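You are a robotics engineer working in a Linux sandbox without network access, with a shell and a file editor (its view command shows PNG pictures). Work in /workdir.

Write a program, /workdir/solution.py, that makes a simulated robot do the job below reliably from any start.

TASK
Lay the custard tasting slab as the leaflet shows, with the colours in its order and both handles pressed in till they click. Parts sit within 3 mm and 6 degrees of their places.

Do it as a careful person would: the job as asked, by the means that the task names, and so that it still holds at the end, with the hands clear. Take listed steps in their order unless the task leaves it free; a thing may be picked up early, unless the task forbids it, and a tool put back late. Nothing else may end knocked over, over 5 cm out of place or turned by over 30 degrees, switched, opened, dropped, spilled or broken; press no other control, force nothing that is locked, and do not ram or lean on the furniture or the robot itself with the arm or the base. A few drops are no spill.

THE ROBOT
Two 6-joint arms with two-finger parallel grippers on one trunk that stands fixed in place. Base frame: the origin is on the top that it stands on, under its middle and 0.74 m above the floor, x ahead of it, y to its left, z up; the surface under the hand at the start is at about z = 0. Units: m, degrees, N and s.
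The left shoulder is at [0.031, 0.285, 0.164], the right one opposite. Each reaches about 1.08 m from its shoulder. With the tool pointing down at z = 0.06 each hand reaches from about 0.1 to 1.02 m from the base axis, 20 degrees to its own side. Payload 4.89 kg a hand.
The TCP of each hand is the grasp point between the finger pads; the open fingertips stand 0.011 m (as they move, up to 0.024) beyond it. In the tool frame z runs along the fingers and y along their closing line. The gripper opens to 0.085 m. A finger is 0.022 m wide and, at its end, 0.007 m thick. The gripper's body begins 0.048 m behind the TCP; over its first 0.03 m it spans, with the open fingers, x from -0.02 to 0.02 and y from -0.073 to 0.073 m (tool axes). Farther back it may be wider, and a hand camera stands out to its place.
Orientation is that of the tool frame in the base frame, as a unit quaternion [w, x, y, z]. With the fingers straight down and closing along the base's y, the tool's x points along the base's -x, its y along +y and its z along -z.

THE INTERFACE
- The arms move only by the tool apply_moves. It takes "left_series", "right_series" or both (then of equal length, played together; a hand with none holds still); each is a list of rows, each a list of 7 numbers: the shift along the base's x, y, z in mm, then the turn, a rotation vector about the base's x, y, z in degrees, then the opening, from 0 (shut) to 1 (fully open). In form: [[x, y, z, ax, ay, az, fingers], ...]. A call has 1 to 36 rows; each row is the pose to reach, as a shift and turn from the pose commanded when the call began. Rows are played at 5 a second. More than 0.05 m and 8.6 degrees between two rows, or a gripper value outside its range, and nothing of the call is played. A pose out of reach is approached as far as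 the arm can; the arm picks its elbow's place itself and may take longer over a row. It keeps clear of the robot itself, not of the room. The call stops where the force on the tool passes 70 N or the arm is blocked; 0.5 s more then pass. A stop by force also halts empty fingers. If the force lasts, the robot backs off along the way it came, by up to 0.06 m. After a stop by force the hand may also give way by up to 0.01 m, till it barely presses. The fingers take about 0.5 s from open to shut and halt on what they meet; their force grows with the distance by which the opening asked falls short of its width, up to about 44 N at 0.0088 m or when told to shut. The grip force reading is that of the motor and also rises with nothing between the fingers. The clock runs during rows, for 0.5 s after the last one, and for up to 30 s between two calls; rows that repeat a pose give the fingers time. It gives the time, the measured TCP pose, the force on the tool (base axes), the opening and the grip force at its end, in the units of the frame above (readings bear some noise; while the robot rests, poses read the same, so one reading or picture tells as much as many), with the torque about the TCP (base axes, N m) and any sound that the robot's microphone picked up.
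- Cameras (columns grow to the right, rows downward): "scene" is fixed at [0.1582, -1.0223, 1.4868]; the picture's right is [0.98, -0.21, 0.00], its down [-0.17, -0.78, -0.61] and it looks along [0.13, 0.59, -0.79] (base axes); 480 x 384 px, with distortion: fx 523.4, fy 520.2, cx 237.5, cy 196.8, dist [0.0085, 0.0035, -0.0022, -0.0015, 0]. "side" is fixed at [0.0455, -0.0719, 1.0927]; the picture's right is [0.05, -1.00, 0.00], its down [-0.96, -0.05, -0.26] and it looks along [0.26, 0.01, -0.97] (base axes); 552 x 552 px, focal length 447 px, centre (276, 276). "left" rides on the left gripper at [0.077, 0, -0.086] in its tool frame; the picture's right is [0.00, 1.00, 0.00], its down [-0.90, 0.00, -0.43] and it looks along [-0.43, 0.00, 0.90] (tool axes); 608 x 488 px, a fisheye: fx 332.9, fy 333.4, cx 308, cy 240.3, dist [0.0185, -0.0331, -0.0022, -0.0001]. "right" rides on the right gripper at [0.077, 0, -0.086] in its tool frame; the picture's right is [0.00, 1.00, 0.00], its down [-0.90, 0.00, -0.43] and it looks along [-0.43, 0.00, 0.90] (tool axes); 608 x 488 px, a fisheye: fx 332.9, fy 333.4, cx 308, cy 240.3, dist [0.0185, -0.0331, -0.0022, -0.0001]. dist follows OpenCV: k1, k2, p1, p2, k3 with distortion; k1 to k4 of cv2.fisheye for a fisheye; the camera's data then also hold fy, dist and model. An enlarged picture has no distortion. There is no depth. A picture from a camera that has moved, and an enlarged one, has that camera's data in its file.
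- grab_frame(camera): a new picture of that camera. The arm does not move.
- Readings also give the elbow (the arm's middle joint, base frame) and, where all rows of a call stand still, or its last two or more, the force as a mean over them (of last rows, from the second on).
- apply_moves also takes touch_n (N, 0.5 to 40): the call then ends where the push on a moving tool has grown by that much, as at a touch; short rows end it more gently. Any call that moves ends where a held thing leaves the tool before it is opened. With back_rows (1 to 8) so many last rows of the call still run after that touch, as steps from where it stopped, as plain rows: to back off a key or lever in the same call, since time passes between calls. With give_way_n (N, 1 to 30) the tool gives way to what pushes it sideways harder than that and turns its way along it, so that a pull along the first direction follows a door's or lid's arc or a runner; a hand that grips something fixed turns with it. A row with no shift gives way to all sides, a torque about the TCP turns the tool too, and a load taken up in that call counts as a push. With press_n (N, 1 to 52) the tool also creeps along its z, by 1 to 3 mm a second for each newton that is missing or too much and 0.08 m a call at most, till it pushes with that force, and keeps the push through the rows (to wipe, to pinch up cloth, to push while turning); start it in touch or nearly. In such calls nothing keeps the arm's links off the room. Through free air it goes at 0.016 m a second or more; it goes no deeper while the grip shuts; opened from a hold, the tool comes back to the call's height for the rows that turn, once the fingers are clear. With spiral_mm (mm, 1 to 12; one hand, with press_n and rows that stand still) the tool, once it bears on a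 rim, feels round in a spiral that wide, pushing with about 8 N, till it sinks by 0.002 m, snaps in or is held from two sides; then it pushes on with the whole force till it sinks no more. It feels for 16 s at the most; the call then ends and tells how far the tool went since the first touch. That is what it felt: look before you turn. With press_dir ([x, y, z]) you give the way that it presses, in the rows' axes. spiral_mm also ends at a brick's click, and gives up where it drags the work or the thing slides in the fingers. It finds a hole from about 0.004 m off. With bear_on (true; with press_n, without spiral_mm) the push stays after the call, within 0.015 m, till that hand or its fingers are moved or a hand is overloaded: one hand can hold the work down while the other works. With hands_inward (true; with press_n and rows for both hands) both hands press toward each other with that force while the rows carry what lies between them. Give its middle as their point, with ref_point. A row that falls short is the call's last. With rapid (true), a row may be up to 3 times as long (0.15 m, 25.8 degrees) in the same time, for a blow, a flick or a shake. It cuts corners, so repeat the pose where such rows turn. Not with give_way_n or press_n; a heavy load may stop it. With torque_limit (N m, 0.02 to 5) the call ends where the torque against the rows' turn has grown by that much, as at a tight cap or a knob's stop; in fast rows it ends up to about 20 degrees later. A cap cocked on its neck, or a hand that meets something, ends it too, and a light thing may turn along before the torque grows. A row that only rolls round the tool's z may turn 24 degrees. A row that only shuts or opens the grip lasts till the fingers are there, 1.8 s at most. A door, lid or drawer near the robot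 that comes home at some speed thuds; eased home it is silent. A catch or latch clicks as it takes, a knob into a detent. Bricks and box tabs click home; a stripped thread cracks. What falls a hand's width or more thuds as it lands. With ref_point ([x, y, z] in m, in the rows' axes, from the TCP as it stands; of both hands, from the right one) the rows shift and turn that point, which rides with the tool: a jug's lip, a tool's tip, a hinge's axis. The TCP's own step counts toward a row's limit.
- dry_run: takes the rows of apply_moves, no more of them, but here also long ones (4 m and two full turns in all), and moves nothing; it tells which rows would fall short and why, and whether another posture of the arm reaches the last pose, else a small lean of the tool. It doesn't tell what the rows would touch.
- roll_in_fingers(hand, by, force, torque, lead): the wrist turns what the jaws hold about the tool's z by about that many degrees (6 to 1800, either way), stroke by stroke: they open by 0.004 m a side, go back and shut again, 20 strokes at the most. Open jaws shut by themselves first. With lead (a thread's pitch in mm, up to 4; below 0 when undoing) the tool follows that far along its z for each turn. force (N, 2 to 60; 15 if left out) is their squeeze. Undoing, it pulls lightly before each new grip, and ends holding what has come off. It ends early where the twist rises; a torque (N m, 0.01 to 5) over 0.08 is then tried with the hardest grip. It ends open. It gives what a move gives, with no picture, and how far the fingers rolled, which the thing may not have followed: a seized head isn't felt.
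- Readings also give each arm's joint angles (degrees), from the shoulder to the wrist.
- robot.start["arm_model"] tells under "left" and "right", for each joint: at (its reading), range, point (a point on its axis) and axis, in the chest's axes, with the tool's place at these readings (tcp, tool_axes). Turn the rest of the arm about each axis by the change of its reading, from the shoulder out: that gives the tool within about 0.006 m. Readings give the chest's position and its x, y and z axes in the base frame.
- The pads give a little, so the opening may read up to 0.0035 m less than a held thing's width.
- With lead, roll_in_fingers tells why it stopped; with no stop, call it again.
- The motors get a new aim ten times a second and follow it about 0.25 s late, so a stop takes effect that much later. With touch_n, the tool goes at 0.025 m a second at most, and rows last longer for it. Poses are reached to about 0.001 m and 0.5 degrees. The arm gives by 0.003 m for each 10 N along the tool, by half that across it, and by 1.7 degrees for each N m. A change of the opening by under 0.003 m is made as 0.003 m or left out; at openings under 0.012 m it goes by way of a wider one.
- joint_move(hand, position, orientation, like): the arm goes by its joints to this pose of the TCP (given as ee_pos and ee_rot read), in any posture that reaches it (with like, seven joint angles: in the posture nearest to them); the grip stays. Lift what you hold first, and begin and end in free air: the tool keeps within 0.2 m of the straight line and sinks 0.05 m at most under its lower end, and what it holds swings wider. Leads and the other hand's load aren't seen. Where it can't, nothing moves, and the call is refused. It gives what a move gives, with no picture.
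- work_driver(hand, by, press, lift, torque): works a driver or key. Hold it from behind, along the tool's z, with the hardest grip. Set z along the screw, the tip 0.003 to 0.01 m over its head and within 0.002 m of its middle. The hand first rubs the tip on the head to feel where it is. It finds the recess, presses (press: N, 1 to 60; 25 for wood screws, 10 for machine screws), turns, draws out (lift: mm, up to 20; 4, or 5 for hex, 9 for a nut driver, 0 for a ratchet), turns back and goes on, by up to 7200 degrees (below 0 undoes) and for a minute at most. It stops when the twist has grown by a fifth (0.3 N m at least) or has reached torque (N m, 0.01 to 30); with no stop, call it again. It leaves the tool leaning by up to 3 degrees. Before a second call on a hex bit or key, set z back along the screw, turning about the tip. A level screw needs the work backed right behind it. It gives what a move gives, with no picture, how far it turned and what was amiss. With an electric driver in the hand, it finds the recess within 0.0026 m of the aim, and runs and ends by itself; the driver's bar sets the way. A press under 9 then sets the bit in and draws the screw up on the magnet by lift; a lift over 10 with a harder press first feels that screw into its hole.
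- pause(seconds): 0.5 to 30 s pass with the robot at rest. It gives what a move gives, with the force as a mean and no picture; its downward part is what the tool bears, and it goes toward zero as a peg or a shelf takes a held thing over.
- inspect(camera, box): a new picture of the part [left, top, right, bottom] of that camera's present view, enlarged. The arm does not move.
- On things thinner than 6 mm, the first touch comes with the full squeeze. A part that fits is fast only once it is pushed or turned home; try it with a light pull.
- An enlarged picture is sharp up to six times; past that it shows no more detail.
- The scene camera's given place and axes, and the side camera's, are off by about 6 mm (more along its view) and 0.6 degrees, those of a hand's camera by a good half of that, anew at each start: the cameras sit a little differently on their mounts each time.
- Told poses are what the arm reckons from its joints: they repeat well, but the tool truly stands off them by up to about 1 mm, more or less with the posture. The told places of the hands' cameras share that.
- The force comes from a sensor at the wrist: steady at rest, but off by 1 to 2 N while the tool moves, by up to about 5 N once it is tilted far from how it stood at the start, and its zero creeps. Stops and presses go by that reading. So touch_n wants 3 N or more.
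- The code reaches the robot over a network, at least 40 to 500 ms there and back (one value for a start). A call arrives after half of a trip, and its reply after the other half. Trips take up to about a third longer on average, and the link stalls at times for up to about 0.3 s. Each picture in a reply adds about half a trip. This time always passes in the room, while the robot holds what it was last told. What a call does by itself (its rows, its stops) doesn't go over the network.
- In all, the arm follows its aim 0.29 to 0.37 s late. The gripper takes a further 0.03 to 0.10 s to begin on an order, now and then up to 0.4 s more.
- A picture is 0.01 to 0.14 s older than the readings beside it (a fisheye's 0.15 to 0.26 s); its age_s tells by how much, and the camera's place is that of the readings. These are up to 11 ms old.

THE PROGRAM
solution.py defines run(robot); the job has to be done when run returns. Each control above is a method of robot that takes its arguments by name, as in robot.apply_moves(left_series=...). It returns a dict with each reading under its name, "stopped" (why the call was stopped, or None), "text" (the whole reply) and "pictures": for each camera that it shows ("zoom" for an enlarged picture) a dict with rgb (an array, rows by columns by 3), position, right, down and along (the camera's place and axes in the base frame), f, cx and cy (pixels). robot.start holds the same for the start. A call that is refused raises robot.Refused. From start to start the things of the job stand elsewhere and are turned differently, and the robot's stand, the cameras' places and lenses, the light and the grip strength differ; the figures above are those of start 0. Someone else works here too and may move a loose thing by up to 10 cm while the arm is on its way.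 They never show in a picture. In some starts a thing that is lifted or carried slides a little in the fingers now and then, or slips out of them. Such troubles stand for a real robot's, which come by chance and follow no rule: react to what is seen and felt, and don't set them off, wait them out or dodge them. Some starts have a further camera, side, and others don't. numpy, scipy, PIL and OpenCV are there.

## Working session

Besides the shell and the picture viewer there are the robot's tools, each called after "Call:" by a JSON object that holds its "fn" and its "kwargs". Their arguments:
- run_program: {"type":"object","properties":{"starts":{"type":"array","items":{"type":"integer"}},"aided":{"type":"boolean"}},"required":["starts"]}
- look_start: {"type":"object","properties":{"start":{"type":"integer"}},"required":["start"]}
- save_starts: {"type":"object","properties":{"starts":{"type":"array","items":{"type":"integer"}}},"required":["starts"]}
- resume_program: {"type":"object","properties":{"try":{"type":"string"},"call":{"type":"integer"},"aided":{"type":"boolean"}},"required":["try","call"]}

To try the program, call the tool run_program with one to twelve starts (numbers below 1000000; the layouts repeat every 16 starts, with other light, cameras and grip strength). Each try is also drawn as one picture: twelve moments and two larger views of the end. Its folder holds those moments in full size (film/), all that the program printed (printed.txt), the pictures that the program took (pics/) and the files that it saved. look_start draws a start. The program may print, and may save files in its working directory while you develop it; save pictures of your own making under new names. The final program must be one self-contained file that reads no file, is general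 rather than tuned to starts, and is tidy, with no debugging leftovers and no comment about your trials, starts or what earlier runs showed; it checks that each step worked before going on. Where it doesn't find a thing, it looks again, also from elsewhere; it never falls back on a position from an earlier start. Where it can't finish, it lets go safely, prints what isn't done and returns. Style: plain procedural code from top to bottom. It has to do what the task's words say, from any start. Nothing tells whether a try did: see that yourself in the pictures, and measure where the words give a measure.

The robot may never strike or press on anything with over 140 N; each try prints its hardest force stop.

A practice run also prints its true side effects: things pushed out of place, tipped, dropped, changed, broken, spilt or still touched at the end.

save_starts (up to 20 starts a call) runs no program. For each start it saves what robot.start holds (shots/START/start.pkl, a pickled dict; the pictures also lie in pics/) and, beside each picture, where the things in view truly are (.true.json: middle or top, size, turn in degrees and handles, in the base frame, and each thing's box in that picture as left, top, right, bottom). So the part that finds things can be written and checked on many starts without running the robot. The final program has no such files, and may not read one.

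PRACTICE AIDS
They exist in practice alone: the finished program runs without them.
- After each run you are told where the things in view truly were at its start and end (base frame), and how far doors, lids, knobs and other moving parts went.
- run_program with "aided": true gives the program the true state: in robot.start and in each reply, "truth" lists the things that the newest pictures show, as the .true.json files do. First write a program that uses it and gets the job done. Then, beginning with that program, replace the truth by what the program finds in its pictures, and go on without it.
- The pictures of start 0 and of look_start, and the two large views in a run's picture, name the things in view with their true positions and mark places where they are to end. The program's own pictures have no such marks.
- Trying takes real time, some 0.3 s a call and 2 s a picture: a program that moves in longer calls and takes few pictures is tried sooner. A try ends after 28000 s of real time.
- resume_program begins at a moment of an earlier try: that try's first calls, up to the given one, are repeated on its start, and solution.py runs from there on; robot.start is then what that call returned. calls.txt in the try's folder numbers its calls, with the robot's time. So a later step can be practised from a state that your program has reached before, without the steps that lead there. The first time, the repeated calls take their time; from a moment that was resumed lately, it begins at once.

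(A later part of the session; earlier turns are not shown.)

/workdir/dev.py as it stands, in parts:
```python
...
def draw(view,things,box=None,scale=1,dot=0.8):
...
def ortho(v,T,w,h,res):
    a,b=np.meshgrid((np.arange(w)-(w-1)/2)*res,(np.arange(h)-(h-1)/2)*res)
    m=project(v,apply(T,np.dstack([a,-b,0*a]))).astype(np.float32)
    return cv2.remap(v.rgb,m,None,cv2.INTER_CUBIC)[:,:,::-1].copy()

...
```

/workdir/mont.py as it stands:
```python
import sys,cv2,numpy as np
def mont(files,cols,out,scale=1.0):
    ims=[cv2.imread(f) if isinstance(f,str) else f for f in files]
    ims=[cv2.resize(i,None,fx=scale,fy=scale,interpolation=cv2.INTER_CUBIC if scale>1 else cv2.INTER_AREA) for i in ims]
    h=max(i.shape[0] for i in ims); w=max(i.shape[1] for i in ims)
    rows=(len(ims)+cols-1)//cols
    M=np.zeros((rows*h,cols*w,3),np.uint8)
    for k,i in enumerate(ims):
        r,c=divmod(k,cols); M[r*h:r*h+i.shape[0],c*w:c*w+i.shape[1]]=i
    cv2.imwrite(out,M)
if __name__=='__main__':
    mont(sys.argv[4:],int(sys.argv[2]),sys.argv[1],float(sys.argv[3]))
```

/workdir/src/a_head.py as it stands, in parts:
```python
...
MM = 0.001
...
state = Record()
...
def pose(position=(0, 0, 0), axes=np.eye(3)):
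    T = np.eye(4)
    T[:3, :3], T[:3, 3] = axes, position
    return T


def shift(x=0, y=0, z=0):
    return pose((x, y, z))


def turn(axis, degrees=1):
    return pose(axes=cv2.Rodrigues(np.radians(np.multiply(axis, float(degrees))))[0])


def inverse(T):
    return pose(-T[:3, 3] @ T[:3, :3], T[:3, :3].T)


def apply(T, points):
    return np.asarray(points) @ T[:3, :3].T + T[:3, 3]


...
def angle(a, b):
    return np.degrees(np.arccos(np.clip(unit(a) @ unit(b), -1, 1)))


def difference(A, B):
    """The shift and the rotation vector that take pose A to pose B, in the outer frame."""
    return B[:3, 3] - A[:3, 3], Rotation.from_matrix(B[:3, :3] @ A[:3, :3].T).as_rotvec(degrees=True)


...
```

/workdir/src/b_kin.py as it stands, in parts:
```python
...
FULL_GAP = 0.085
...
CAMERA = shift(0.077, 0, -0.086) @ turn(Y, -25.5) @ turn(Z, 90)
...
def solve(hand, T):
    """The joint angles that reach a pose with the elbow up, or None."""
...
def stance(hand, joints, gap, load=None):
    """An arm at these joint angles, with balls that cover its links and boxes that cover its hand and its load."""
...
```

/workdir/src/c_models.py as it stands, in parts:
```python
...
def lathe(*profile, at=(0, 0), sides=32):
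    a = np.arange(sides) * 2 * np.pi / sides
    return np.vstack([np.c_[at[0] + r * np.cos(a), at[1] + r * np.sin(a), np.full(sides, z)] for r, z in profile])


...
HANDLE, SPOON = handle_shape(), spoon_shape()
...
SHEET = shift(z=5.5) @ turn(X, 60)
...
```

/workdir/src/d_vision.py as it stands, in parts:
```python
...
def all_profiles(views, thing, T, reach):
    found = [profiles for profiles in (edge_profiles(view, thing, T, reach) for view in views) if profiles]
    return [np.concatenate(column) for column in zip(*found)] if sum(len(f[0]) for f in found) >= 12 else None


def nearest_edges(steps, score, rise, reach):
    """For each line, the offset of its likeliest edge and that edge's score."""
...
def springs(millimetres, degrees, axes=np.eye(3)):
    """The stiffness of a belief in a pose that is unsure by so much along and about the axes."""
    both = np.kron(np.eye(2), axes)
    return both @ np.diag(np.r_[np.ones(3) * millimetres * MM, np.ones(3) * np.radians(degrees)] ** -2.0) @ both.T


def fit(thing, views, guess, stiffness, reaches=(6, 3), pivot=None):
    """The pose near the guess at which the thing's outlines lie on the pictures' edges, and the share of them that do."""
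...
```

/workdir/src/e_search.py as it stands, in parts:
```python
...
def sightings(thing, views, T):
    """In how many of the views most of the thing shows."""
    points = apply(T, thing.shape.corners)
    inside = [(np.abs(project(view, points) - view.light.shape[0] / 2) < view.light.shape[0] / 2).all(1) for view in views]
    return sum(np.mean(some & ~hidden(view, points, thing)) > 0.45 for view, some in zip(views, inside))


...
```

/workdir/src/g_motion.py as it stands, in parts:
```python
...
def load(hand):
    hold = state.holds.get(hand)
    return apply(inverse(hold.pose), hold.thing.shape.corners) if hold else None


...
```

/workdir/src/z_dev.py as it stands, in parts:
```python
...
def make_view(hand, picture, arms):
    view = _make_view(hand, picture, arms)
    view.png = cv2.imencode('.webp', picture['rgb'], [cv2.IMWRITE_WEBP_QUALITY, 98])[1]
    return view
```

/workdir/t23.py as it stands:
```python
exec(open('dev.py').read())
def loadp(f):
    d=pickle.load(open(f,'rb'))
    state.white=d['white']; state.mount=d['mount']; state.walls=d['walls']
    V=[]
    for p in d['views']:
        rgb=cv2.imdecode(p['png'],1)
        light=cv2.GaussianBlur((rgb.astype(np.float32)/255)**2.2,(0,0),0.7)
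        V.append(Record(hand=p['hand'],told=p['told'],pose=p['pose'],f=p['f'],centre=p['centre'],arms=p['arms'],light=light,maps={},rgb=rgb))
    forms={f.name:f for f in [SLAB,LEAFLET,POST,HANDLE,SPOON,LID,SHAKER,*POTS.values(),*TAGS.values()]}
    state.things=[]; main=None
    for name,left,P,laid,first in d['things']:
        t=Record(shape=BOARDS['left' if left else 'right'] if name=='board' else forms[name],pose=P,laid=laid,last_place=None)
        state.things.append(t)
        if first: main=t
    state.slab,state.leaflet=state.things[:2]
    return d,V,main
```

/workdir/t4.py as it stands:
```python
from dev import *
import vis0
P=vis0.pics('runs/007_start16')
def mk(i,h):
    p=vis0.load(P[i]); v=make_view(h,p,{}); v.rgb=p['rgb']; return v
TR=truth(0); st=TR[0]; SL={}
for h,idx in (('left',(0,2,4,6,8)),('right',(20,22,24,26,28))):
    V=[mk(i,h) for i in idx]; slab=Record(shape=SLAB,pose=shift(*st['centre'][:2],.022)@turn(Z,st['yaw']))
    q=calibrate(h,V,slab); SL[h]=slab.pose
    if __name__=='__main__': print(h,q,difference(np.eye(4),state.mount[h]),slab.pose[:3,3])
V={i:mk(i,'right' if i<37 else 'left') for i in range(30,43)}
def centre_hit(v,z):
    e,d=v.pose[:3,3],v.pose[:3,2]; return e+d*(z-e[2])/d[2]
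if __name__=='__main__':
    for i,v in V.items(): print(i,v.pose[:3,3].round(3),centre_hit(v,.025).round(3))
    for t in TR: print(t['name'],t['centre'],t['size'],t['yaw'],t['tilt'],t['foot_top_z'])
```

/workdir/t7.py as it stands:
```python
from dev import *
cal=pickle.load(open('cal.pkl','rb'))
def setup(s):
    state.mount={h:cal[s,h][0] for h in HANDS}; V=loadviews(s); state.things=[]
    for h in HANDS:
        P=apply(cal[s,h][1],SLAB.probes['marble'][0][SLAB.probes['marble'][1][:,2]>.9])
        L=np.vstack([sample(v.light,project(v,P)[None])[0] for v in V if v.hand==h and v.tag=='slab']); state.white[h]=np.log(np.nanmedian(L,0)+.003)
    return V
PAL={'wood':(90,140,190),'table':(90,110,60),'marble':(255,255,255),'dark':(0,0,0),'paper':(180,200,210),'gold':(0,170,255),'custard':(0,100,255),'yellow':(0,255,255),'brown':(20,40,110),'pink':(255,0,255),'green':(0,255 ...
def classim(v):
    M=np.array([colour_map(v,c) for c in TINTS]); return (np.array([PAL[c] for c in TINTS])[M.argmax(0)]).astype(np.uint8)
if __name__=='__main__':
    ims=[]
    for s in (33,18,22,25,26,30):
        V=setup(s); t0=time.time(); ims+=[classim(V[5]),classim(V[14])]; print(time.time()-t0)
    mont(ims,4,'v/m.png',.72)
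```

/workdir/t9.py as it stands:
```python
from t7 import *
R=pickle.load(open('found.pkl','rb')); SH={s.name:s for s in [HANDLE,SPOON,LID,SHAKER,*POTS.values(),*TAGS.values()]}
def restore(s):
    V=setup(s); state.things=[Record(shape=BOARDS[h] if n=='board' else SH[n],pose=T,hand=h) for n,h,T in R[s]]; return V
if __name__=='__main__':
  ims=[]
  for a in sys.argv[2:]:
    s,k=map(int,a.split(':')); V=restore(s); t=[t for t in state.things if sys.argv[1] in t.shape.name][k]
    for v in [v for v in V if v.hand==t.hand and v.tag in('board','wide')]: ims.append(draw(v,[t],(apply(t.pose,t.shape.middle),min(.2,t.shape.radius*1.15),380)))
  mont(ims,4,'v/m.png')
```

View /workdir/v/m.png

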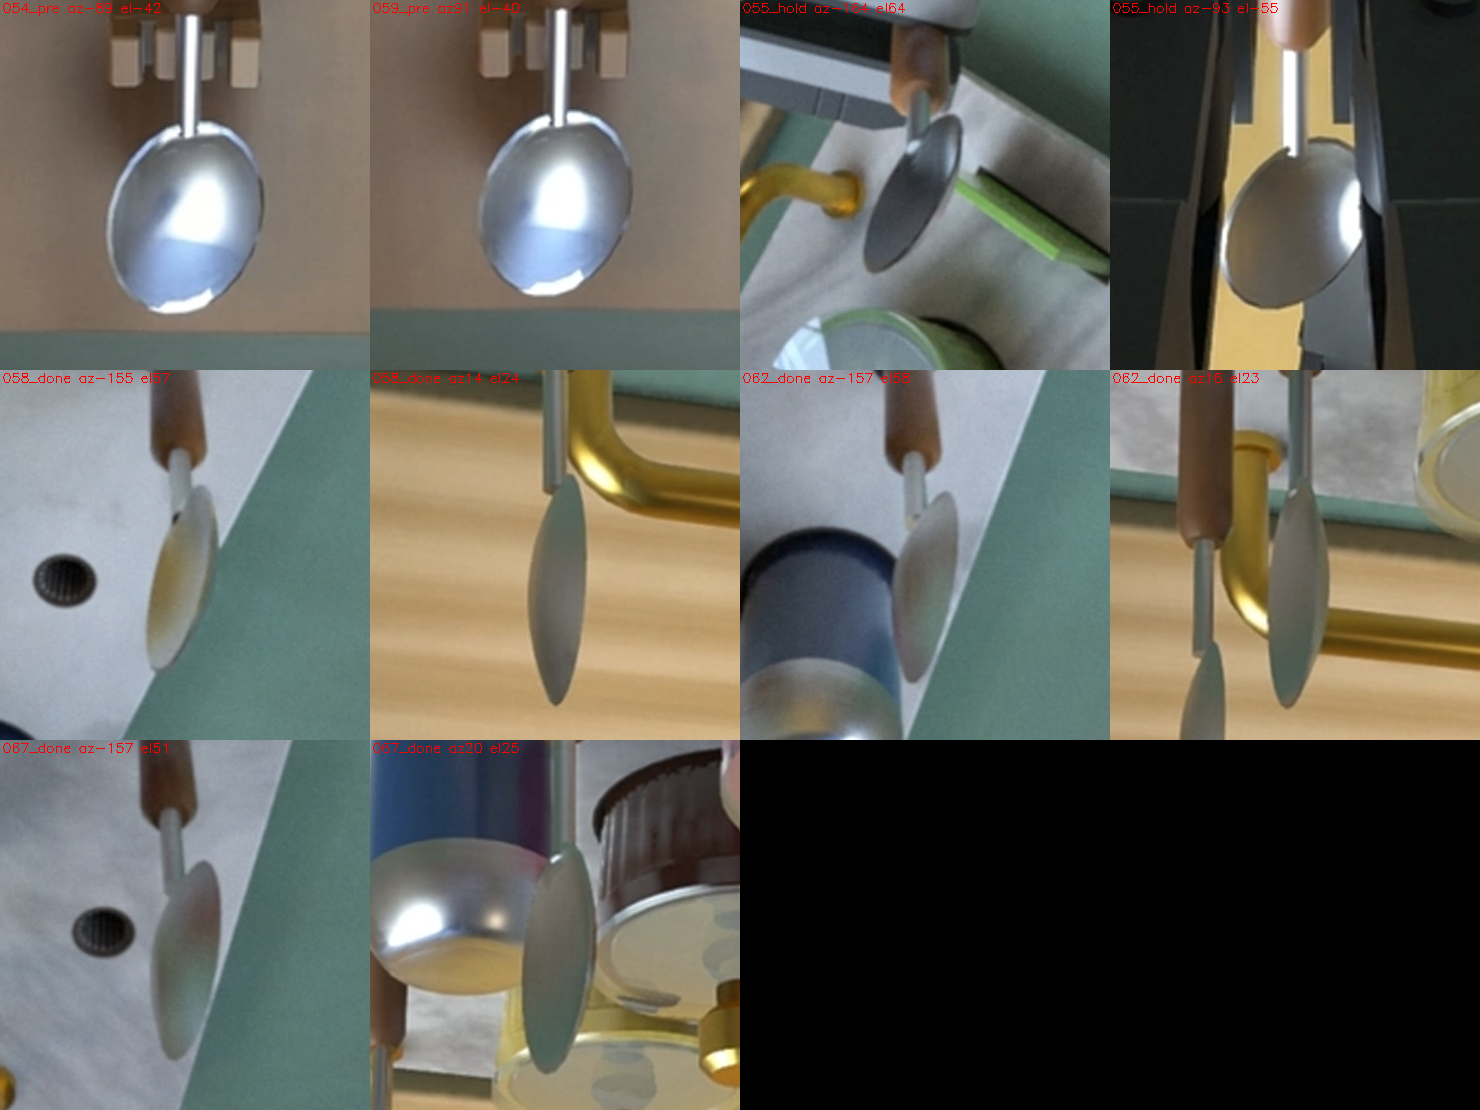

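```bash
cd /workdir && cat > t24.py <<'E'
exec(open('t23.py').read())
ims=[]
d,V,t=loadp(f'runs/012_start16/002_survey_slab.pkl')
sp=[t for t in state.things if t.shape is SPOON]
for t in sp:
    print(np.round(t.pose,3))
    for v in V:
        im=draw(v,[],(apply(t.pose,(0,0,.03)),.032,280))
        loc=apply(inverse(t.pose),v.pose[:3,3])-(0,0,.04)
        cv2.putText(im,' az%d el%d'%(np.degrees(np.arctan2(loc[1],loc[0])),90-angle(loc,Z)),(2,12),0,0.45,(0,0,255),1)
        ims.append(im)
mont(ims,5,'v/m.png')
E
OMP_NUM_THREADS=1 python t24.py; ls runs/007_start16 runs/007_start16/pics | head -80; cat t13.py | head -60
```

```text
[[-0.029 -0.008  1.     0.447]
 [-1.     0.01  -0.029 -0.201]
 [-0.009 -1.    -0.009  0.023]
 [ 0.     0.     0.     1.   ]]
[[ 0.033 -0.027  0.999  0.445]
 [ 0.999  0.019 -0.033 -0.254]
 [-0.018  0.999  0.028  0.024]
 [ 0.     0.     0.     1.   ]]
[[ 0.037 -0.03   0.999  0.441]
 [ 0.997  0.069 -0.035 -0.36 ]
 [-0.068  0.997  0.032  0.025]
 [ 0.     0.     0.     1.   ]]
[[ 0.034 -0.024  0.999  0.443]
 [ 0.997  0.067 -0.033 -0.307]
 [-0.066  0.997  0.026  0.025]
 [ 0.     0.     0.     1.   ]]
runs/007_start16:
calls.txt
film
film.png
pics
printed.txt
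solution.py

runs/007_start16/pics:
000_left.json
000_left.png
000_right.json
000_right.png
000_scene.json
000_scene.png
000_side.json
000_side.png
005_zoom.json
005_zoom.png
006_left.json
006_left.png
010_zoom.json
010_zoom.png
011_left.json
011_left.png
015_zoom.json
015_zoom.png
016_left.json
016_left.png
019_zoom.json
019_zoom.png
020_left.json
020_left.png
024_zoom.json
024_zoom.png
025_left.json
025_left.png
030_zoom.json
030_zoom.png
033_zoom.json
033_zoom.png
035_zoom.json
035_zoom.png
038_zoom.json
038_zoom.png
040_zoom.json
040_zoom.png
043_zoom.json
043_zoom.png
045_zoom.json
045_zoom.png
048_zoom.json
048_zoom.png
050_zoom.json
050_zoom.png
053_zoom.json
053_zoom.png
057_zoom.json
057_zoom.png
058_right.json
058_right.png
062_zoom.json
062_zoom.png
063_right.json
063_right.png
067_zoom.json
067_zoom.png
068_right.json
068_right.png
071_zoom.json
071_zoom.png
072_right.json
072_right.png
076_zoom.json
076_zoom.png
077_right.json
077_right.png
084_zoom.json
084_zoom.png
086_zoom.json
from t9 import *
import dev,copy
from scipy.spatial import ConvexHull
def quick(name,solids,marks=()):
    pieces=[(v*MM,c) for v,c in [*solids,*marks]]; planes=[np.unique(ConvexHull(v).equations.round(7),axis=0) for v,_ in pieces[:len(solids)]]
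    c=np.vstack([v for v,_ in pieces]); m=(c.min(0)+c.max(0))/2
    return Record(name=name,pieces=pieces,planes=np.vstack(planes),firsts=np.cumsum([0]+[len(p) for p in planes[:-1]]),middle=m,radius=np.linalg.norm(c-m,axis=1).max())
def hs(p):
    r,R,cr,c0,c1,pr,pl=p; circle=lathe((r,0),sides=12)
    rings=[np.c_[circle[:,0],40-R+(R+circle[:,1])*np.sin(a),-R+(R+circle[:,1])*np.cos(a)] for a in np.linspace(0,np.pi/2,5)]
    half=[np.vstack(q) for q in zip(rings,rings[1:])]+[lathe(*pp,at=(0,40),sides=12) for pp in (((r,-R),(r,-c0)),((cr,-c0),(cr,-c1)),((pr,-c1),(pr,3-pl),(1.5,-pl)))]
    f=np.array([1,-1,1]); return quick('h',[(v,'gold') for v in [np.vstack([rings[0],rings[0]*f]),*half,*(v*f for v in half)]])
MAKE={'pot':(lambda p,c:quick('p',[(lathe((p[0],0),(p[1],p[2])),c),(lathe((p[3],p[2]),(p[3],35),(p[3]-.7,36)),c)],[(lathe((p[4],36)),'custard')]),[25.3,26.7,31,27.9,24.5]),
 'shaker':(lambda p,c:quick('s',[(lathe((p[0],0),(p[0],p[1])),'blue'),(lathe((p[2],p[1]),(p[2],p[3]),(p[4],p[5])),'steel')]),[16.2,47,16.3,55,12.5,61]),
 'lid':(lambda p,c:quick('l',[(lathe((p[0],p[1]),(p[0],p[2]),(p[3],30)),'gold'),(lathe((p[4],12),(p[4],p[1]),sides=16),'gold'),(lathe((p[5],0),(p[6],p[7]),(p[6],p[7]+p[8]),(15,12)),'glass')]),[8,19,28.5,6.3,4.5,23,28,6,2]),
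 'handle':(lambda p,c:hs(p),[4.5,11,6.6,31,34,2.8,47]),
 'tag':(lambda p,c:quick('t',[(block(span(0,p[0]),span(0,p[1]),(0,p[2])),c)]),[44,3,36]),
 'spoon':(lambda p,c:quick('s',[(lathe((p[0]-1,-54.5),(p[0],-53.5),(p[0],p[1]),(p[2],p[3]),sides=16),'brown'),(lathe((p[4],p[3]),(p[4],28),sides=8),'steel'),(lathe((1,p[5]),(.85,p[5]+p[6]*.5),(.55,p[5]+p[6]*.84),(.1,p[5]+p[6]),sides=20)[:,[0,2,1]]*(p[7],1,p[8])+(0,0,p[9]),'steel')]),[4.4,5,3.4,7,1.6,-2,5,10.5,15,41])}
kind=sys.argv[1]; cases=[]
for s in (19,22,23,21,27):
    V=restore(s); env=(dict(state.mount),dict(state.white),list(state.things))
    for t in [t for t in state.things if kind in t.shape.name and t.pose is not None][:4 if kind in('pot','tag') else 2]:
        cases.append((env,t,[v for v in V if v.hand==t.hand and v.tag=='board'],1))
state.mount={h:np.eye(4) for h in HANDS}; state.things=[]; state.white={h:np.zeros(3) for h in HANDS}
import t4
for h,i in (('left',0),('right',20)):
    v=t4.mk(i,h); P=apply(t4.SL[h],SLAB.probes['marble'][0][SLAB.probes['marble'][1][:,2]>.9]); state.white[h]=np.log(np.nanmedian(sample(v.light,project(v,P)[None])[0],0)+.003)
env=(dict(state.mount),dict(state.white),[])
for k,sh,T,idx in (('lid',LID,shift(.3806,.2959,.0099),(37,38)),('shaker',SHAKER,shift(.2633,.2883,.0105),(39,40)),('pot',POTS['yellow'],shift(.252,.3845,.009),(41,)),('pot',POTS['brown'],shift(.3793,.3895,.009),(42,)),('spoon',SPOON,shift(.4472,-.2017,.0236)@turn(Z,-92)@turn(X,-90),(32,33,34,35)),('handle',HANDLE,shift(.2585,-.3143,.0573)@turn(Z,-92),(30,31))):
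    if k==kind: cases.append((env,Record(shape=sh,pose=T),[t4.V[i] for i in idx],5))
def cost(p,keep=False):
    tot=w=0; forms={}
    for env,t,W,wt in cases:
        state.mount,state.white,state.things=env; c=t.shape.pieces[0][1]; old=t.shape
        t.shape=forms.setdefault(c,None) or forms.__setitem__(c,MAKE[kind][0](p,c)) or forms[c]
        g=t.pose
        if kind in('pot','shaker') and g[2,2]>.99: g=pose(g[:3,3]); st=springs(2,(.1,.1,5))
        elif kind=='lid' and g[2,2]>.99: g=pose(g[:3,3]); st=springs(2,(.1,.1,5))
        else: st=springs(2,3)
        T,q=fit(t,W,g,st,()); pr=all_profiles(W,t,T,1.2*MM); o,sc=nearest_edges(*pr[2:],1.2*MM); tot+=wt*np.mean(np.minimum(np.abs(o)/MM,.8)**2); w+=wt; t.shape=old
        if keep: t.pose=T
    return tot/w
p=np.array(MAKE[kind][1],float); c0=cost(p,True); c0=cost(p,True); print(kind,'start',round(c0,4))
for d in (.6,.3,.15):
    for i in range(len(p)):
        for sg in (1,-1):
            moved=False
            while True:
                q=p.copy(); q[i]+=sg*d
                try: c=cost(q)
                except Exception: break
                if c<c0-2e-4: p,c0,moved=q,c,True
                else: break
            if moved: break
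    c0=cost(p,True)
print(kind,p.round(2),round(c0,4),[round(t.pose[2,3]*1e3,1) for _,t,_,_ in cases])
```

View /workdir/v/m.png

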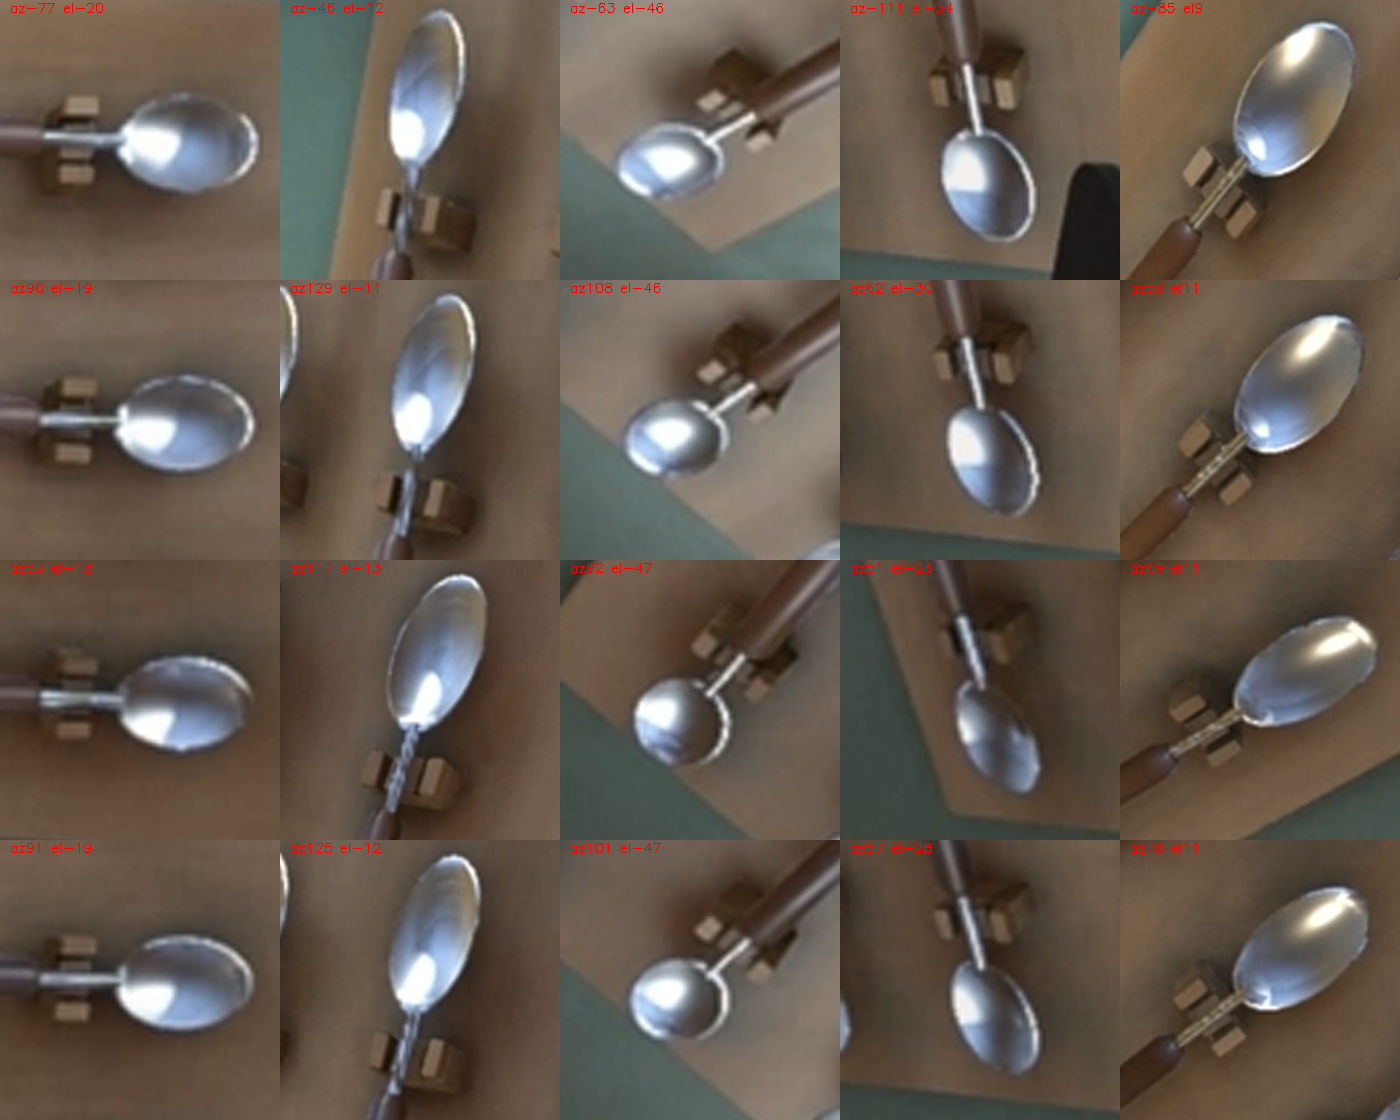

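```bash
cd /workdir && cat > t25.py <<'E'
exec(open('t23.py').read())
def quick(name,solids,marks=()):
    pieces=[(v*MM,c) for v,c in [*solids,*marks]]; planes=[np.unique(ConvexHull(v).equations.round(7),axis=0) for v,_ in pieces[:len(solids)]]
    c=np.vstack([v for v,_ in pieces]); m=(c.min(0)+c.max(0))/2
    return Record(name=name,pieces=pieces,planes=np.vstack(planes),firsts=np.cumsum([0]+[len(p) for p in planes[:-1]]),middle=m,radius=np.linalg.norm(c-m,axis=1).max())
names='r top r2 top2 rs y0 depth a b z0 tilt rim taper'.split()
def make(p):
    r,top,r2,top2,rs,y0,depth,a,b,z0,tilt,rim,taper=p
    bowl=lathe((1,0),(1,rim),(.8,rim+.4*depth),(.5,rim+.78*depth),(.15,rim+depth),sides=24)[:,[0,2,1]]*(a,1,b)
    bowl=apply(shift(0,y0,z0)@turn(X,tilt*4),bowl)
    return quick('spoon',[(lathe((r+taper-1,-54.5),(r+taper,-53.5),(r,top),(r2,top2),sides=16),'brown'),(lathe((rs,top2),(rs,27.5),sides=8),'steel'),(bowl,'steel')])
p=np.array([4.4,5.5,3,7,1.3,0.3,3,10.5,14.8,40.3,1,0.6,0])
cases=[]
R='runs/012_start16/'
def env(): return dict(state.mount),dict(state.white),list(state.things)
d,V,t=loadp(R+'002_survey_slab.pkl')
for k,t in enumerate([t for t in state.things if t.shape is SPOON]):
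    if t.pose[2,1]>0: t.pose=t.pose@turn(Z,180)
    cases.append((env(),t,V,1,'survey%d'%k))
for n,flip in (('055_hold',0),('060_hold',1),('064_hold',1),('069_hold',1),('058_done',0),('062_done',1),('067_done',1),('071_done',1),('054_pre',0),('059_pre',1)):
    d,V,t=loadp(R+n+'_spoon.pkl'); t.pose=d['T']@turn(Z,180*flip)
    cases.append((env(),t,V,1.5 if 'done' in n else 1 if 'hold' in n else 0.3,n))
T0=[c[1].pose.copy() for c in cases]
def cost(p,keep=False,wide=False):
    tot=w=0; form=make(p); out=[]
    for e,t,W,wt,n in cases:
        state.mount,state.white,state.things=e; old=t.shape; t.shape=form
        st=springs(2,(3,3,20),t.pose[:3,:3])
        if wide: T,q=max((fit(t,W,t.pose@turn(Z,a),st,(2,)) for a in (-20,-10,0,10,20)),key=lambda x:x[1])
        else: T,q=fit(t,W,t.pose,st,())
        pr=all_profiles(W,t,T,1.2*MM); o,sc=nearest_edges(*pr[2:],1.2*MM); tot+=wt*np.mean(np.minimum(np.abs(o)/MM,.7)**2); w+=wt; t.shape=old
        if keep: t.pose=T; out.append((n,round(q,2)))
    if keep: print(out)
    return tot/w
if __name__=='__main__':
    cost(p,True,True); c0=cost(p,True); print(c0)
    for dd in (.6,.3,.15):
        for i in range(len(p)):
            for sg in (1,-1):
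                moved=False
                while True:
                    q=p.copy(); q[i]+=sg*dd
                    try: c=cost(q)
                    except Exception: break
                    if c<c0-2e-4: p,c0,moved=q,c,True
                    else: break
                if moved: break
        cost(p,True,True); c0=cost(p,True); print(dict(zip(names,p.round(2))),c0,flush=True)
    ims=[]
    for (e,t,W,wt,n),A in zip(cases,T0):
        state.mount,state.white,state.things=e; t.shape=make(p)
        print(n,np.round(difference(np.eye(4),inverse(A)@t.pose)[1],1),'x axis',np.round(t.pose[:3,0],3),'yaw',round(np.degrees(np.arctan2(t.pose[1,0],t.pose[0,0])),1),np.round(t.pose[:3,3],4))
        for v in W[:2]: ims.append(draw(v,[t],(apply(t.pose,(0,0,.034)),.026,240),dot=.7))
    mont(ims,6,'v/m.png')
E
time OMP_NUM_THREADS=1 OPENBLAS_NUM_THREADS=1 python t25.py
```

```text
[('survey0', 0.88), ('survey1', 0.88), ('survey2', 0.82), ('survey3', 0.84), ('055_hold', 0.87), ('060_hold', 0.85), ('064_hold', 0.88), ('069_hold', 0.84), ('058_done', 0.85), ('062_done', 0.83), ('067_done', 0.85), ('071_done', 0.85), ('054_pre', 0.89), ('059_pre', 0.9)]
[('survey0', 0.88), ('survey1', 0.86), ('survey2', 0.83), ('survey3', 0.84), ('055_hold', 0.85), ('060_hold', 0.84), ('064_hold', 0.86), ('069_hold', 0.83), ('058_done', 0.86), ('062_done', 0.84), ('067_done', 0.83), ('071_done', 0.86), ('054_pre', 0.89), ('059_pre', 0.85)]
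0.15235259832744297
[('survey0', 0.91), ('survey1', 0.86), ('survey2', 0.84), ('survey3', 0.84), ('055_hold', 0.87), ('060_hold', 0.88), ('064_hold', 0.92), ('069_hold', 0.9), ('058_done', 0.91), ('062_done', 0.89), ('067_done', 0.92), ('071_done', 0.89), ('054_pre', 0.92), ('059_pre', 0.9)]
[('survey0', 0.9), ('survey1', 0.86), ('survey2', 0.83), ('survey3', 0.82), ('055_hold', 0.84), ('060_hold', 0.86), ('064_hold', 0.88), ('069_hold', 0.88), ('058_done', 0.91), ('062_done', 0.87), ('067_done', 0.91), ('071_done', 0.85), ('054_pre', 0.95), ('059_pre', 0.89)]
{'r': np.float64(4.4), 'top': np.float64(5.5), 'r2': np.float64(3.0), 'top2': np.float64(7.0), 'rs': np.float64(1.3), 'y0': np.float64(-0.3), 'depth': np.float64(3.0), 'a': np.float64(10.5), 'b': np.float64(14.8), 'z0': np.float64(40.9), 'tilt': np.float64(0.4), 'rim': np.float64(0.6), 'taper': np.float64(0.0)} 0.135514448094876
[('survey0', 0.9), ('survey1', 0.87), ('survey2', 0.82), ('survey3', 0.82), ('055_hold', 0.9), ('060_hold', 0.84), ('064_hold', 0.91), ('069_hold', 0.92), ('058_done', 0.96), ('062_done', 0.97), ('067_done', 0.97), ('071_done', 0.96), ('054_pre', 0.93), ('059_pre', 0.91)]
[('survey0', 0.89), ('survey1', 0.87), ('survey2', 0.81), ('survey3', 0.8), ('055_hold', 0.9), ('060_hold', 0.79), ('064_hold', 0.89), ('069_hold', 0.9), ('058_done', 0.95), ('062_done', 0.97), ('067_done', 0.96), ('071_done', 0.95), ('054_pre', 0.94), ('059_pre', 0.85)]
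{'r': np.float64(4.4), 'top': np.float64(5.5), 'r2': np.float64(3.0), 'top2': np.float64(7.3), 'rs': np.float64(1.6), 'y0': np.float64(-1.2), 'depth': np.float64(3.3), 'a': np.float64(10.5), 'b': np.float64(15.1), 'z0': np.float64(40.9), 'tilt': np.float64(0.1), 'rim': np.float64(0.6), 'taper': np.float64(0.0)} 0.11337947604384335
[('survey0', 0.9), ('survey1', 0.87), ('survey2', 0.83), ('survey3', 0.83), ('055_hold', 0.89), ('060_hold', 0.89), ('064_hold', 0.94), ('069_hold', 0.94), ('058_done', 0.96), ('062_done', 0.96), ('067_done', 0.97), ('071_done', 0.98), ('054_pre', 0.94), ('059_pre', 0.9)]
[('survey0', 0.89), ('survey1', 0.86), ('survey2', 0.81), ('survey3', 0.81), ('055_hold', 0.89), ('060_hold', 0.89), ('064_hold', 0.93), ('069_hold', 0.93), ('058_done', 0.96), ('062_done', 0.96), ('067_done', 0.97), ('071_done', 0.97), ('054_pre', 0.94), ('059_pre', 0.85)]
{'r': np.float64(4.4), 'top': np.float64(4.9), 'r2': np.float64(3.0), 'top2': np.float64(7.3), 'rs': np.float64(1.6), 'y0': np.float64(-1.2), 'depth': np.float64(3.3), 'a': np.float64(10.5), 'b': np.float64(15.1), 'z0': np.float64(40.9), 'tilt': np.float64(0.1), 'rim': np.float64(0.6), 'taper': np.float64(0.0)} 0.1086068087420258
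survey0 [ 0.1 -0.1 -1.7] x axis [-0.027 -0.999  0.02 ] yaw -91.5 [ 0.4465 -0.2012  0.0235]
survey1 [-1.9 -0.1 -0.1] x axis [-0.032 -0.999  0.02 ] yaw -91.8 [ 0.4445 -0.2541  0.0236]
survey2 [-1.8 -0.2  2.8] x axis [-0.032 -0.999  0.019] yaw -91.8 [ 0.4402 -0.3603  0.0242]
survey3 [-2.  -0.2 -1. ] x axis [-0.031 -0.996  0.083] yaw -91.8 [ 0.4424 -0.3074  0.0239]
055_hold [  1.6   0.1 -24.3] x axis [ 0.962 -0.262 -0.07 ] yaw -15.2 [ 0.2408 -0.0004  0.1604]
060_hold [-1.5 -0.8 -2.6] x axis [ 0.971 -0.228 -0.074] yaw -13.2 [ 0.2401 -0.001   0.1603]
064_hold [-1.6 -0.8 -2.1] x axis [ 0.968 -0.239 -0.073] yaw -13.9 [ 0.24   -0.0015  0.1587]
069_hold [-1.2 -0.6 -2.2] x axis [ 0.97  -0.211 -0.119] yaw -12.3 [ 0.2405 -0.      0.1589]
058_done [ 0.1 -0.7 -1.8] x axis [-0.026 -0.999  0.023] yaw -91.5 [0.395  0.1675 0.0595]
062_done [-0.3 -2.  -2.2] x axis [0.074 0.997 0.012] yaw 85.7 [0.3936 0.1123 0.0605]
067_done [-1.1  0.  -4.2] x axis [ 0.175  0.985 -0.002] yaw 79.9 [ 0.3906 -0.0045  0.0604]
071_done [-0.3 -2.  -2.4] x axis [ 0.086  0.996 -0.002] yaw 85.1 [ 0.3898 -0.061   0.0603]
054_pre [  0.5   0.2 -15.2] x axis [-0.047 -0.965  0.258] yaw -92.8 [ 0.448  -0.2014  0.0242]
059_pre [ -3.5  -0.4 -13.1] x axis [-0.043 -0.968  0.249] yaw -92.5 [ 0.4457 -0.2543  0.0242]
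real	0m50.621s
user	0m49.968s
sys	0m0.317s
```

View /workdir/v/m.png

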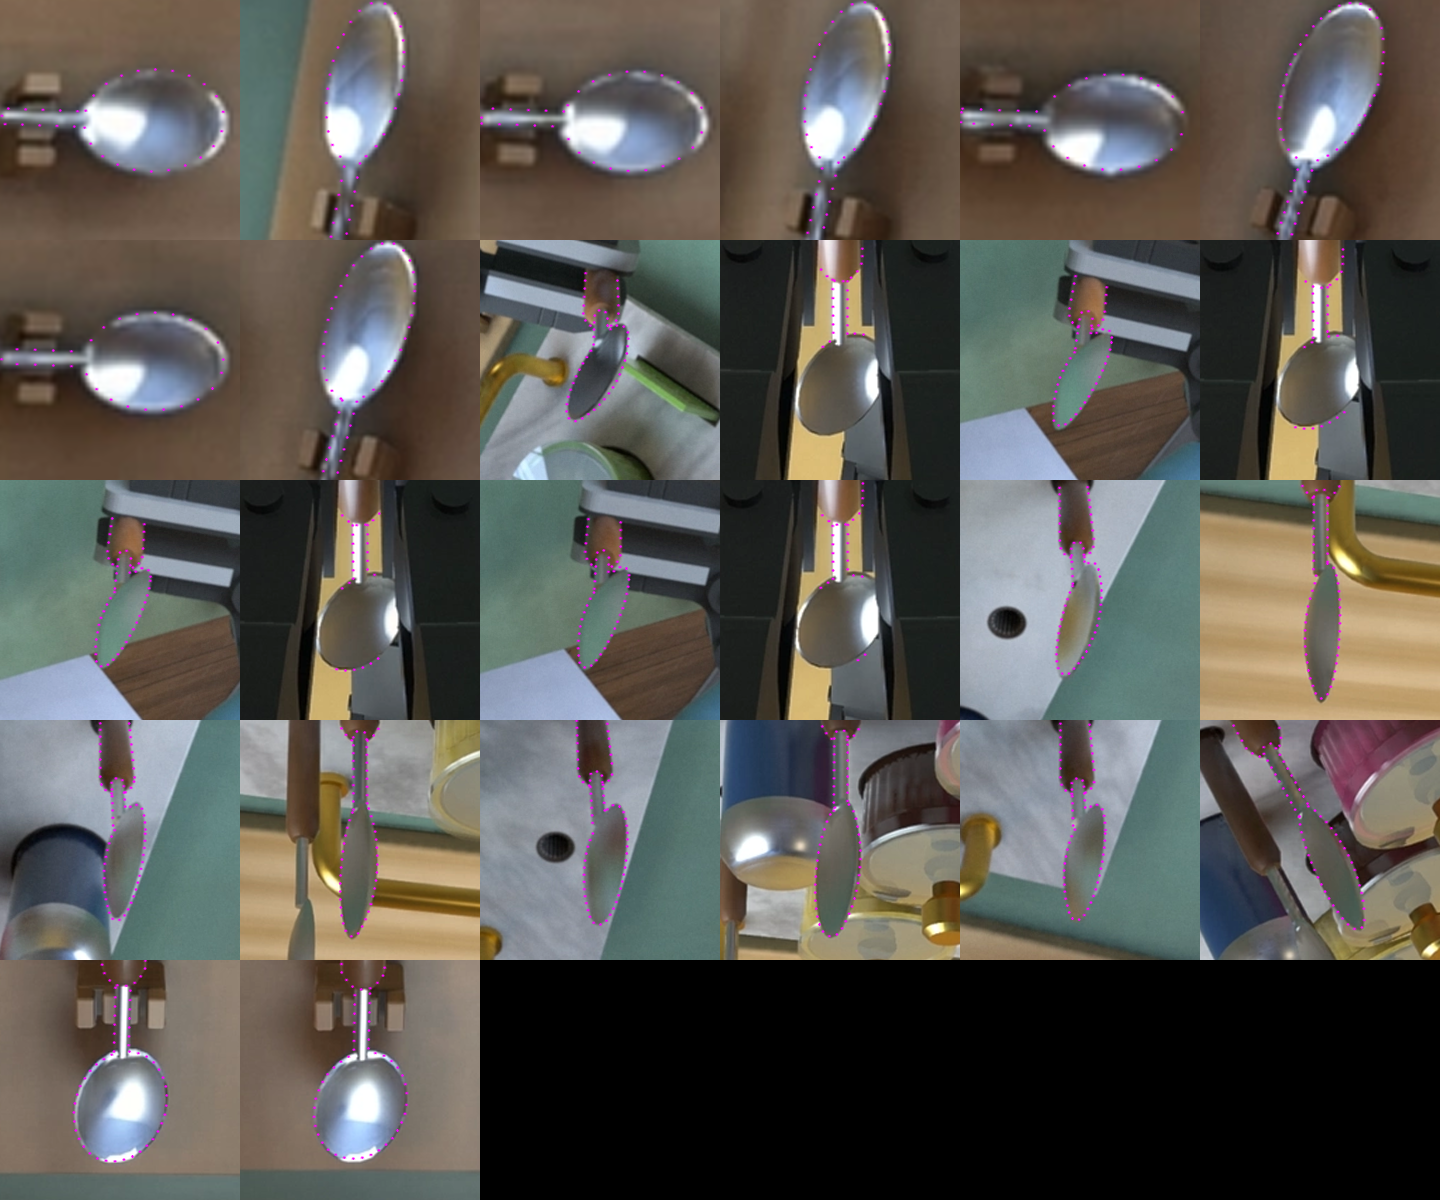

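```bash
cd /workdir && head -12 runs/012_start16/log.txt; python mont.py v/m.png 2 1 runs/012_start16/pics/005_zoom.png runs/012_start16/pics/008_zoom.png; cat runs/012_start16/pics/008_zoom.json; cat t8.py t14.py; python - <<'E'
import json,glob
for s in range(16):
    for f in sorted(glob.glob(f'/workdir/shots/{s}/pics/*.true.json')):
        T=json.load(open(f))['things']
        print(s,f[-22:],[(t['name'],t['centre'],t.get('yaw')) for t in T if 'leaf' in t['name'] or 'slab' in t['name']]); break
E
```

```text
  34   43 calibrate right 0.950 (0.966 0.497) [0.335 0.0540 0.0225] [0.0002 -0.0009 0.0022] [0.0329 0.0908 -0.311]
  34   44 calibrate right 0.950 (0.966 0.498) [0.335 0.0540 0.0225] [0.0002 -0.0009 0.0022] [0.0329 0.0909 -0.311]
  34   44    pic 001_slab_slab
  34   44 order None [0.592 0.208 0.0001]
  65   91    pic 002_survey_slab
 101  130 calibrate left 0.972 (0.974 0.511) [0.334 0.0548 0.0224] [-0.0022 0.0009 -0.0072] [0.115 0.124 -0.347]
 101  130 calibrate left 0.972 (0.974 0.514) [0.334 0.0548 0.0224] [-0.0022 0.0009 -0.0072] [0.115 0.124 -0.349]
 101  131    pic 003_slab_slab
 107  137 walls (0.642 0.730)
 127  170    pic 004_survey_slab
 127  170 missing ()
 127  170 JOB handle at -162 mm
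{"position": [0.3169, 0.0539, 0.4029], "right": [0.0053, 1.0, 0.0005], "down": [0.575, -0.0034, 0.8182], "along": [0.8182, -0.0041, -0.575], "f": 397.0, "cx": 303.8, "cy": 420.2, "age_s": 0.19}from t7 import *
import dev
_fit=dev.fit; LOG=[]
def lfit(thing,views,*a,**k):
    r=_fit(thing,views,*a,**k); LOG.append((r[1],r[0])); return r
dev.fit=lfit
if __name__=='__main__':
  R={}
  for s in [int(a) for a in sys.argv[1:]] or STARTS:
    V=setup(s); t0=time.time(); line=''
    state.things=[Record(shape=POST,pose=shift(.06,y),hand='x') for y in (.42,-.42)]+[Record(shape=SLAB,pose=cal[s,'left'][1],hand='x')]
    for h,shapes in (('right',[(BOARDS['right'],1),(HANDLE,2),(SPOON,4)]+[(TAGS[c],1) for c in FLAVOURS]),('left',[(BOARDS['left'],1)]+[(POTS[c],1) for c in FLAVOURS]+[(LID,4),(SHAKER,1)])):
        W=[v for v in V if v.hand==h and v.tag in('board','wide')]
        for sh,n in shapes:
            T=[Record(shape=sh,pose=None,hand=h) for _ in range(n)]; state.things+=T; LOG.clear(); find(T,W)
            got=[t.pose for t in T if t.pose is not None]
            rest=[q for q,P in LOG if all(np.linalg.norm(apply(P,sh.middle)-apply(g,sh.middle))>.018 for g in got)]
            line+=' %s%s[%s|%s]'%('!!!' if len(got)<n else '',sh.name[:2]+sh.name[-1],' '.join('%02d'%(q*100) for q,P in LOG if any(P is g for g in got)),'%02d'%(100*max(rest)) if rest else '')
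    print(s,'%.0fs'%(time.time()-t0),line,flush=True)
    R[s]=[(t.shape.name,t.hand,t.pose) for t in state.things[3:]]
    cv2.imwrite(f'v/r{s}.png',draw(V[4],state.things,dot=.6)); cv2.imwrite(f'v/l{s}.png',draw(V[13],state.things,dot=.6))
  pickle.dump(R,open('found.pkl','wb'))
from t8 import *
import dev
ims=[]
for s in STARTS:
    V=loadviews(s); state.mount={h:np.eye(4) for h in HANDS}; V=loadviews(s); state.things=[Record(shape=POST,pose=shift(.06,y),hand='x') for y in (.42,-.42)]; out=[s]
    slab=Record(shape=SLAB,pose=None); state.things.append(slab)
    for h,i in (('left',8),):
        slab.pose=None; take_white(h,[V[i]],slab); w=state.white[h]; LOG.clear(); find([slab],[V[i]])
        out+=[sorted([round(q,2) for q,_ in LOG])[::-1][:4]]
        if slab.pose is None: out+=['MISSED']; slab.pose=cal[s,h][1]
        q=calibrate(h,V[i:i+4],slab); take_white(h,V[i:i+4],slab); o,r=difference(slab.pose,cal[s,h][1]); out+=[round(q,2),round(np.linalg.norm(o)*1e3,1),round(r[2],1)]
        for v in V:
            if v.hand==h: v.pose=v.told@state.mount[h]
    lf=Record(shape=LEAFLET,pose=None); LOG.clear(); t0=time.time(); find_leaflet(lf,V[12]); out+=[round(time.time()-t0,1)]; out+=[sorted([round(q,2) for q,_ in LOG])[::-1][:3]]
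    if lf.pose is not None:
        out+=[lf.pose[:3,3].round(3),difference(np.eye(4),lf.pose)[1].round(1),read_order(V[12],lf)]
    out+=[table_edge(V[13:17],np.array([(x,.45,0) for x in np.linspace(.2,.55,12)]),Y).round(3),table_edge(V[13:17],np.array([(.45,y,0) for y in np.linspace(.3,.58,12)]),X).round(3)]
    print(*out); ims.append(draw(V[12],[lf],scale=.7))
mont(ims,4,'v/m.png')
0 ics/000_left.true.json [('marble slab', [0.334, 0.055, 0.011], -91.0)]
1 ics/000_left.true.json [('marble slab', [0.361, 0.062, 0.011], -89.0)]
2 ics/000_left.true.json [('marble slab', [0.37, 0.055, 0.011], -90.0)]
3 ics/000_left.true.json [('marble slab', [0.403, 0.058, 0.011], -90.0)]
4 ics/000_left.true.json [('marble slab', [0.325, 0.076, 0.011], -95.0)]
5 ics/000_left.true.json [('marble slab', [0.387, 0.058, 0.011], -89.0)]
6 ics/000_left.true.json [('marble slab', [0.403, 0.012, 0.011], -86.0)]
7 ics/000_left.true.json [('marble slab', [0.391, 0.068, 0.011], -93.0)]
8 ics/000_left.true.json [('marble slab', [0.408, -0.038, 0.011], -83.0)]
9 ics/000_left.true.json [('marble slab', [0.388, 0.062, 0.011], -96.0)]
10 ics/000_left.true.json [('marble slab', [0.363, -0.027, 0.011], -94.0)]
11 ics/000_left.true.json [('marble slab', [0.42, 0.012, 0.011], -90.0)]
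12 ics/000_left.true.json [('marble slab', [0.396, 0.066, 0.011], -89.0)]
13 ics/000_left.true.json [('marble slab', [0.378, 0.02, 0.011], -90.0)]
14 ics/000_left.true.json [('marble slab', [0.392, 0.06, 0.011], 96.0)]
15 ics/000_left.true.json [('marble slab', [0.334, 0.073, 0.011], -92.0)]
```

View /workdir/v/m.png

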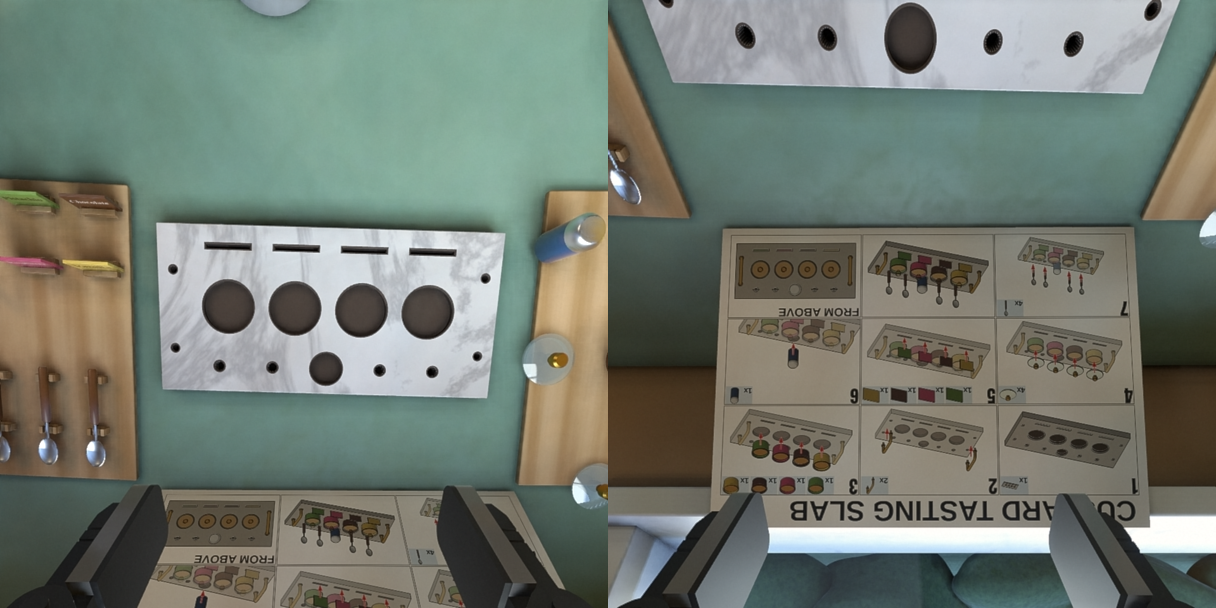

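```bash
cd /workdir && cat > t26.py <<'E'
exec(open('t23.py').read())
from PIL import Image
def zoomview(path,hand,arms):
    j=json.load(open(path+'.json')); j['rgb']=np.array(Image.open(path+'.png').convert('RGB'))
    for k in ('position','right','down','along'): j[k]=np.array(j[k])
    told=pose(j['position'],np.array([j['right'],j['down'],j['along']]).T); T=told@inverse(CAMERA)
    v=make_view(hand,j,{hand:stance(hand,solve(hand,T),FULL_GAP)}); v.rgb=j['rgb']; return v
if __name__=='__main__':
    d,V,t=loadp('runs/012_start16/001_slab_slab.pkl')
    v=zoomview('runs/012_start16/pics/008_zoom','right',None)
    lf=state.leaflet; lf.pose=None
    guesses = [shift(x, y) @ turn(Z, -90) for x in np.arange(0.44, 0.65, 0.04) for y in np.arange(-0.2, 0.25, 0.04)]
    R=[]
    for g in guesses:
        if sightings(lf,[v],g):
            T,q=fit(lf,[v],g,springs((20, 20, 0.3), (0.1, 0.1, 3)), (30, 8)); pr=all_profiles([v],lf,T,MM); R.append((q,T,0 if pr is None else len(pr[0])))
    R.sort(key=lambda r:-r[0])
    for q,T,n in R[:8]: print(round(q,2),T[:3,3].round(3),n)
    T=max(R,key=lambda r:r[0]*r[2])[1]; lf.pose=T
    S=T@pose(SHEET[:3,3]*MM,SHEET[:3,:3])@shift(0,.1505)
    o=ortho(v,S,1266,903,MM/3)
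    cv2.imwrite('v/m.png',np.uint8(np.clip(o*1.5,0,255)))
E
OMP_NUM_THREADS=1 python t26.py
```

```text
1.0 [ 0.538  0.069 -0.   ] 145
1.0 [ 0.538  0.069 -0.   ] 145
1.0 [ 0.538  0.069 -0.   ] 145
0.88 [ 0.538 -0.073  0.   ] 118
0.88 [ 0.538 -0.073  0.   ] 118
0.87 [0.537 0.214 0.   ] 113
0.86 [0.537 0.214 0.   ] 113
0.85 [ 0.539 -0.208  0.   ] 97
```

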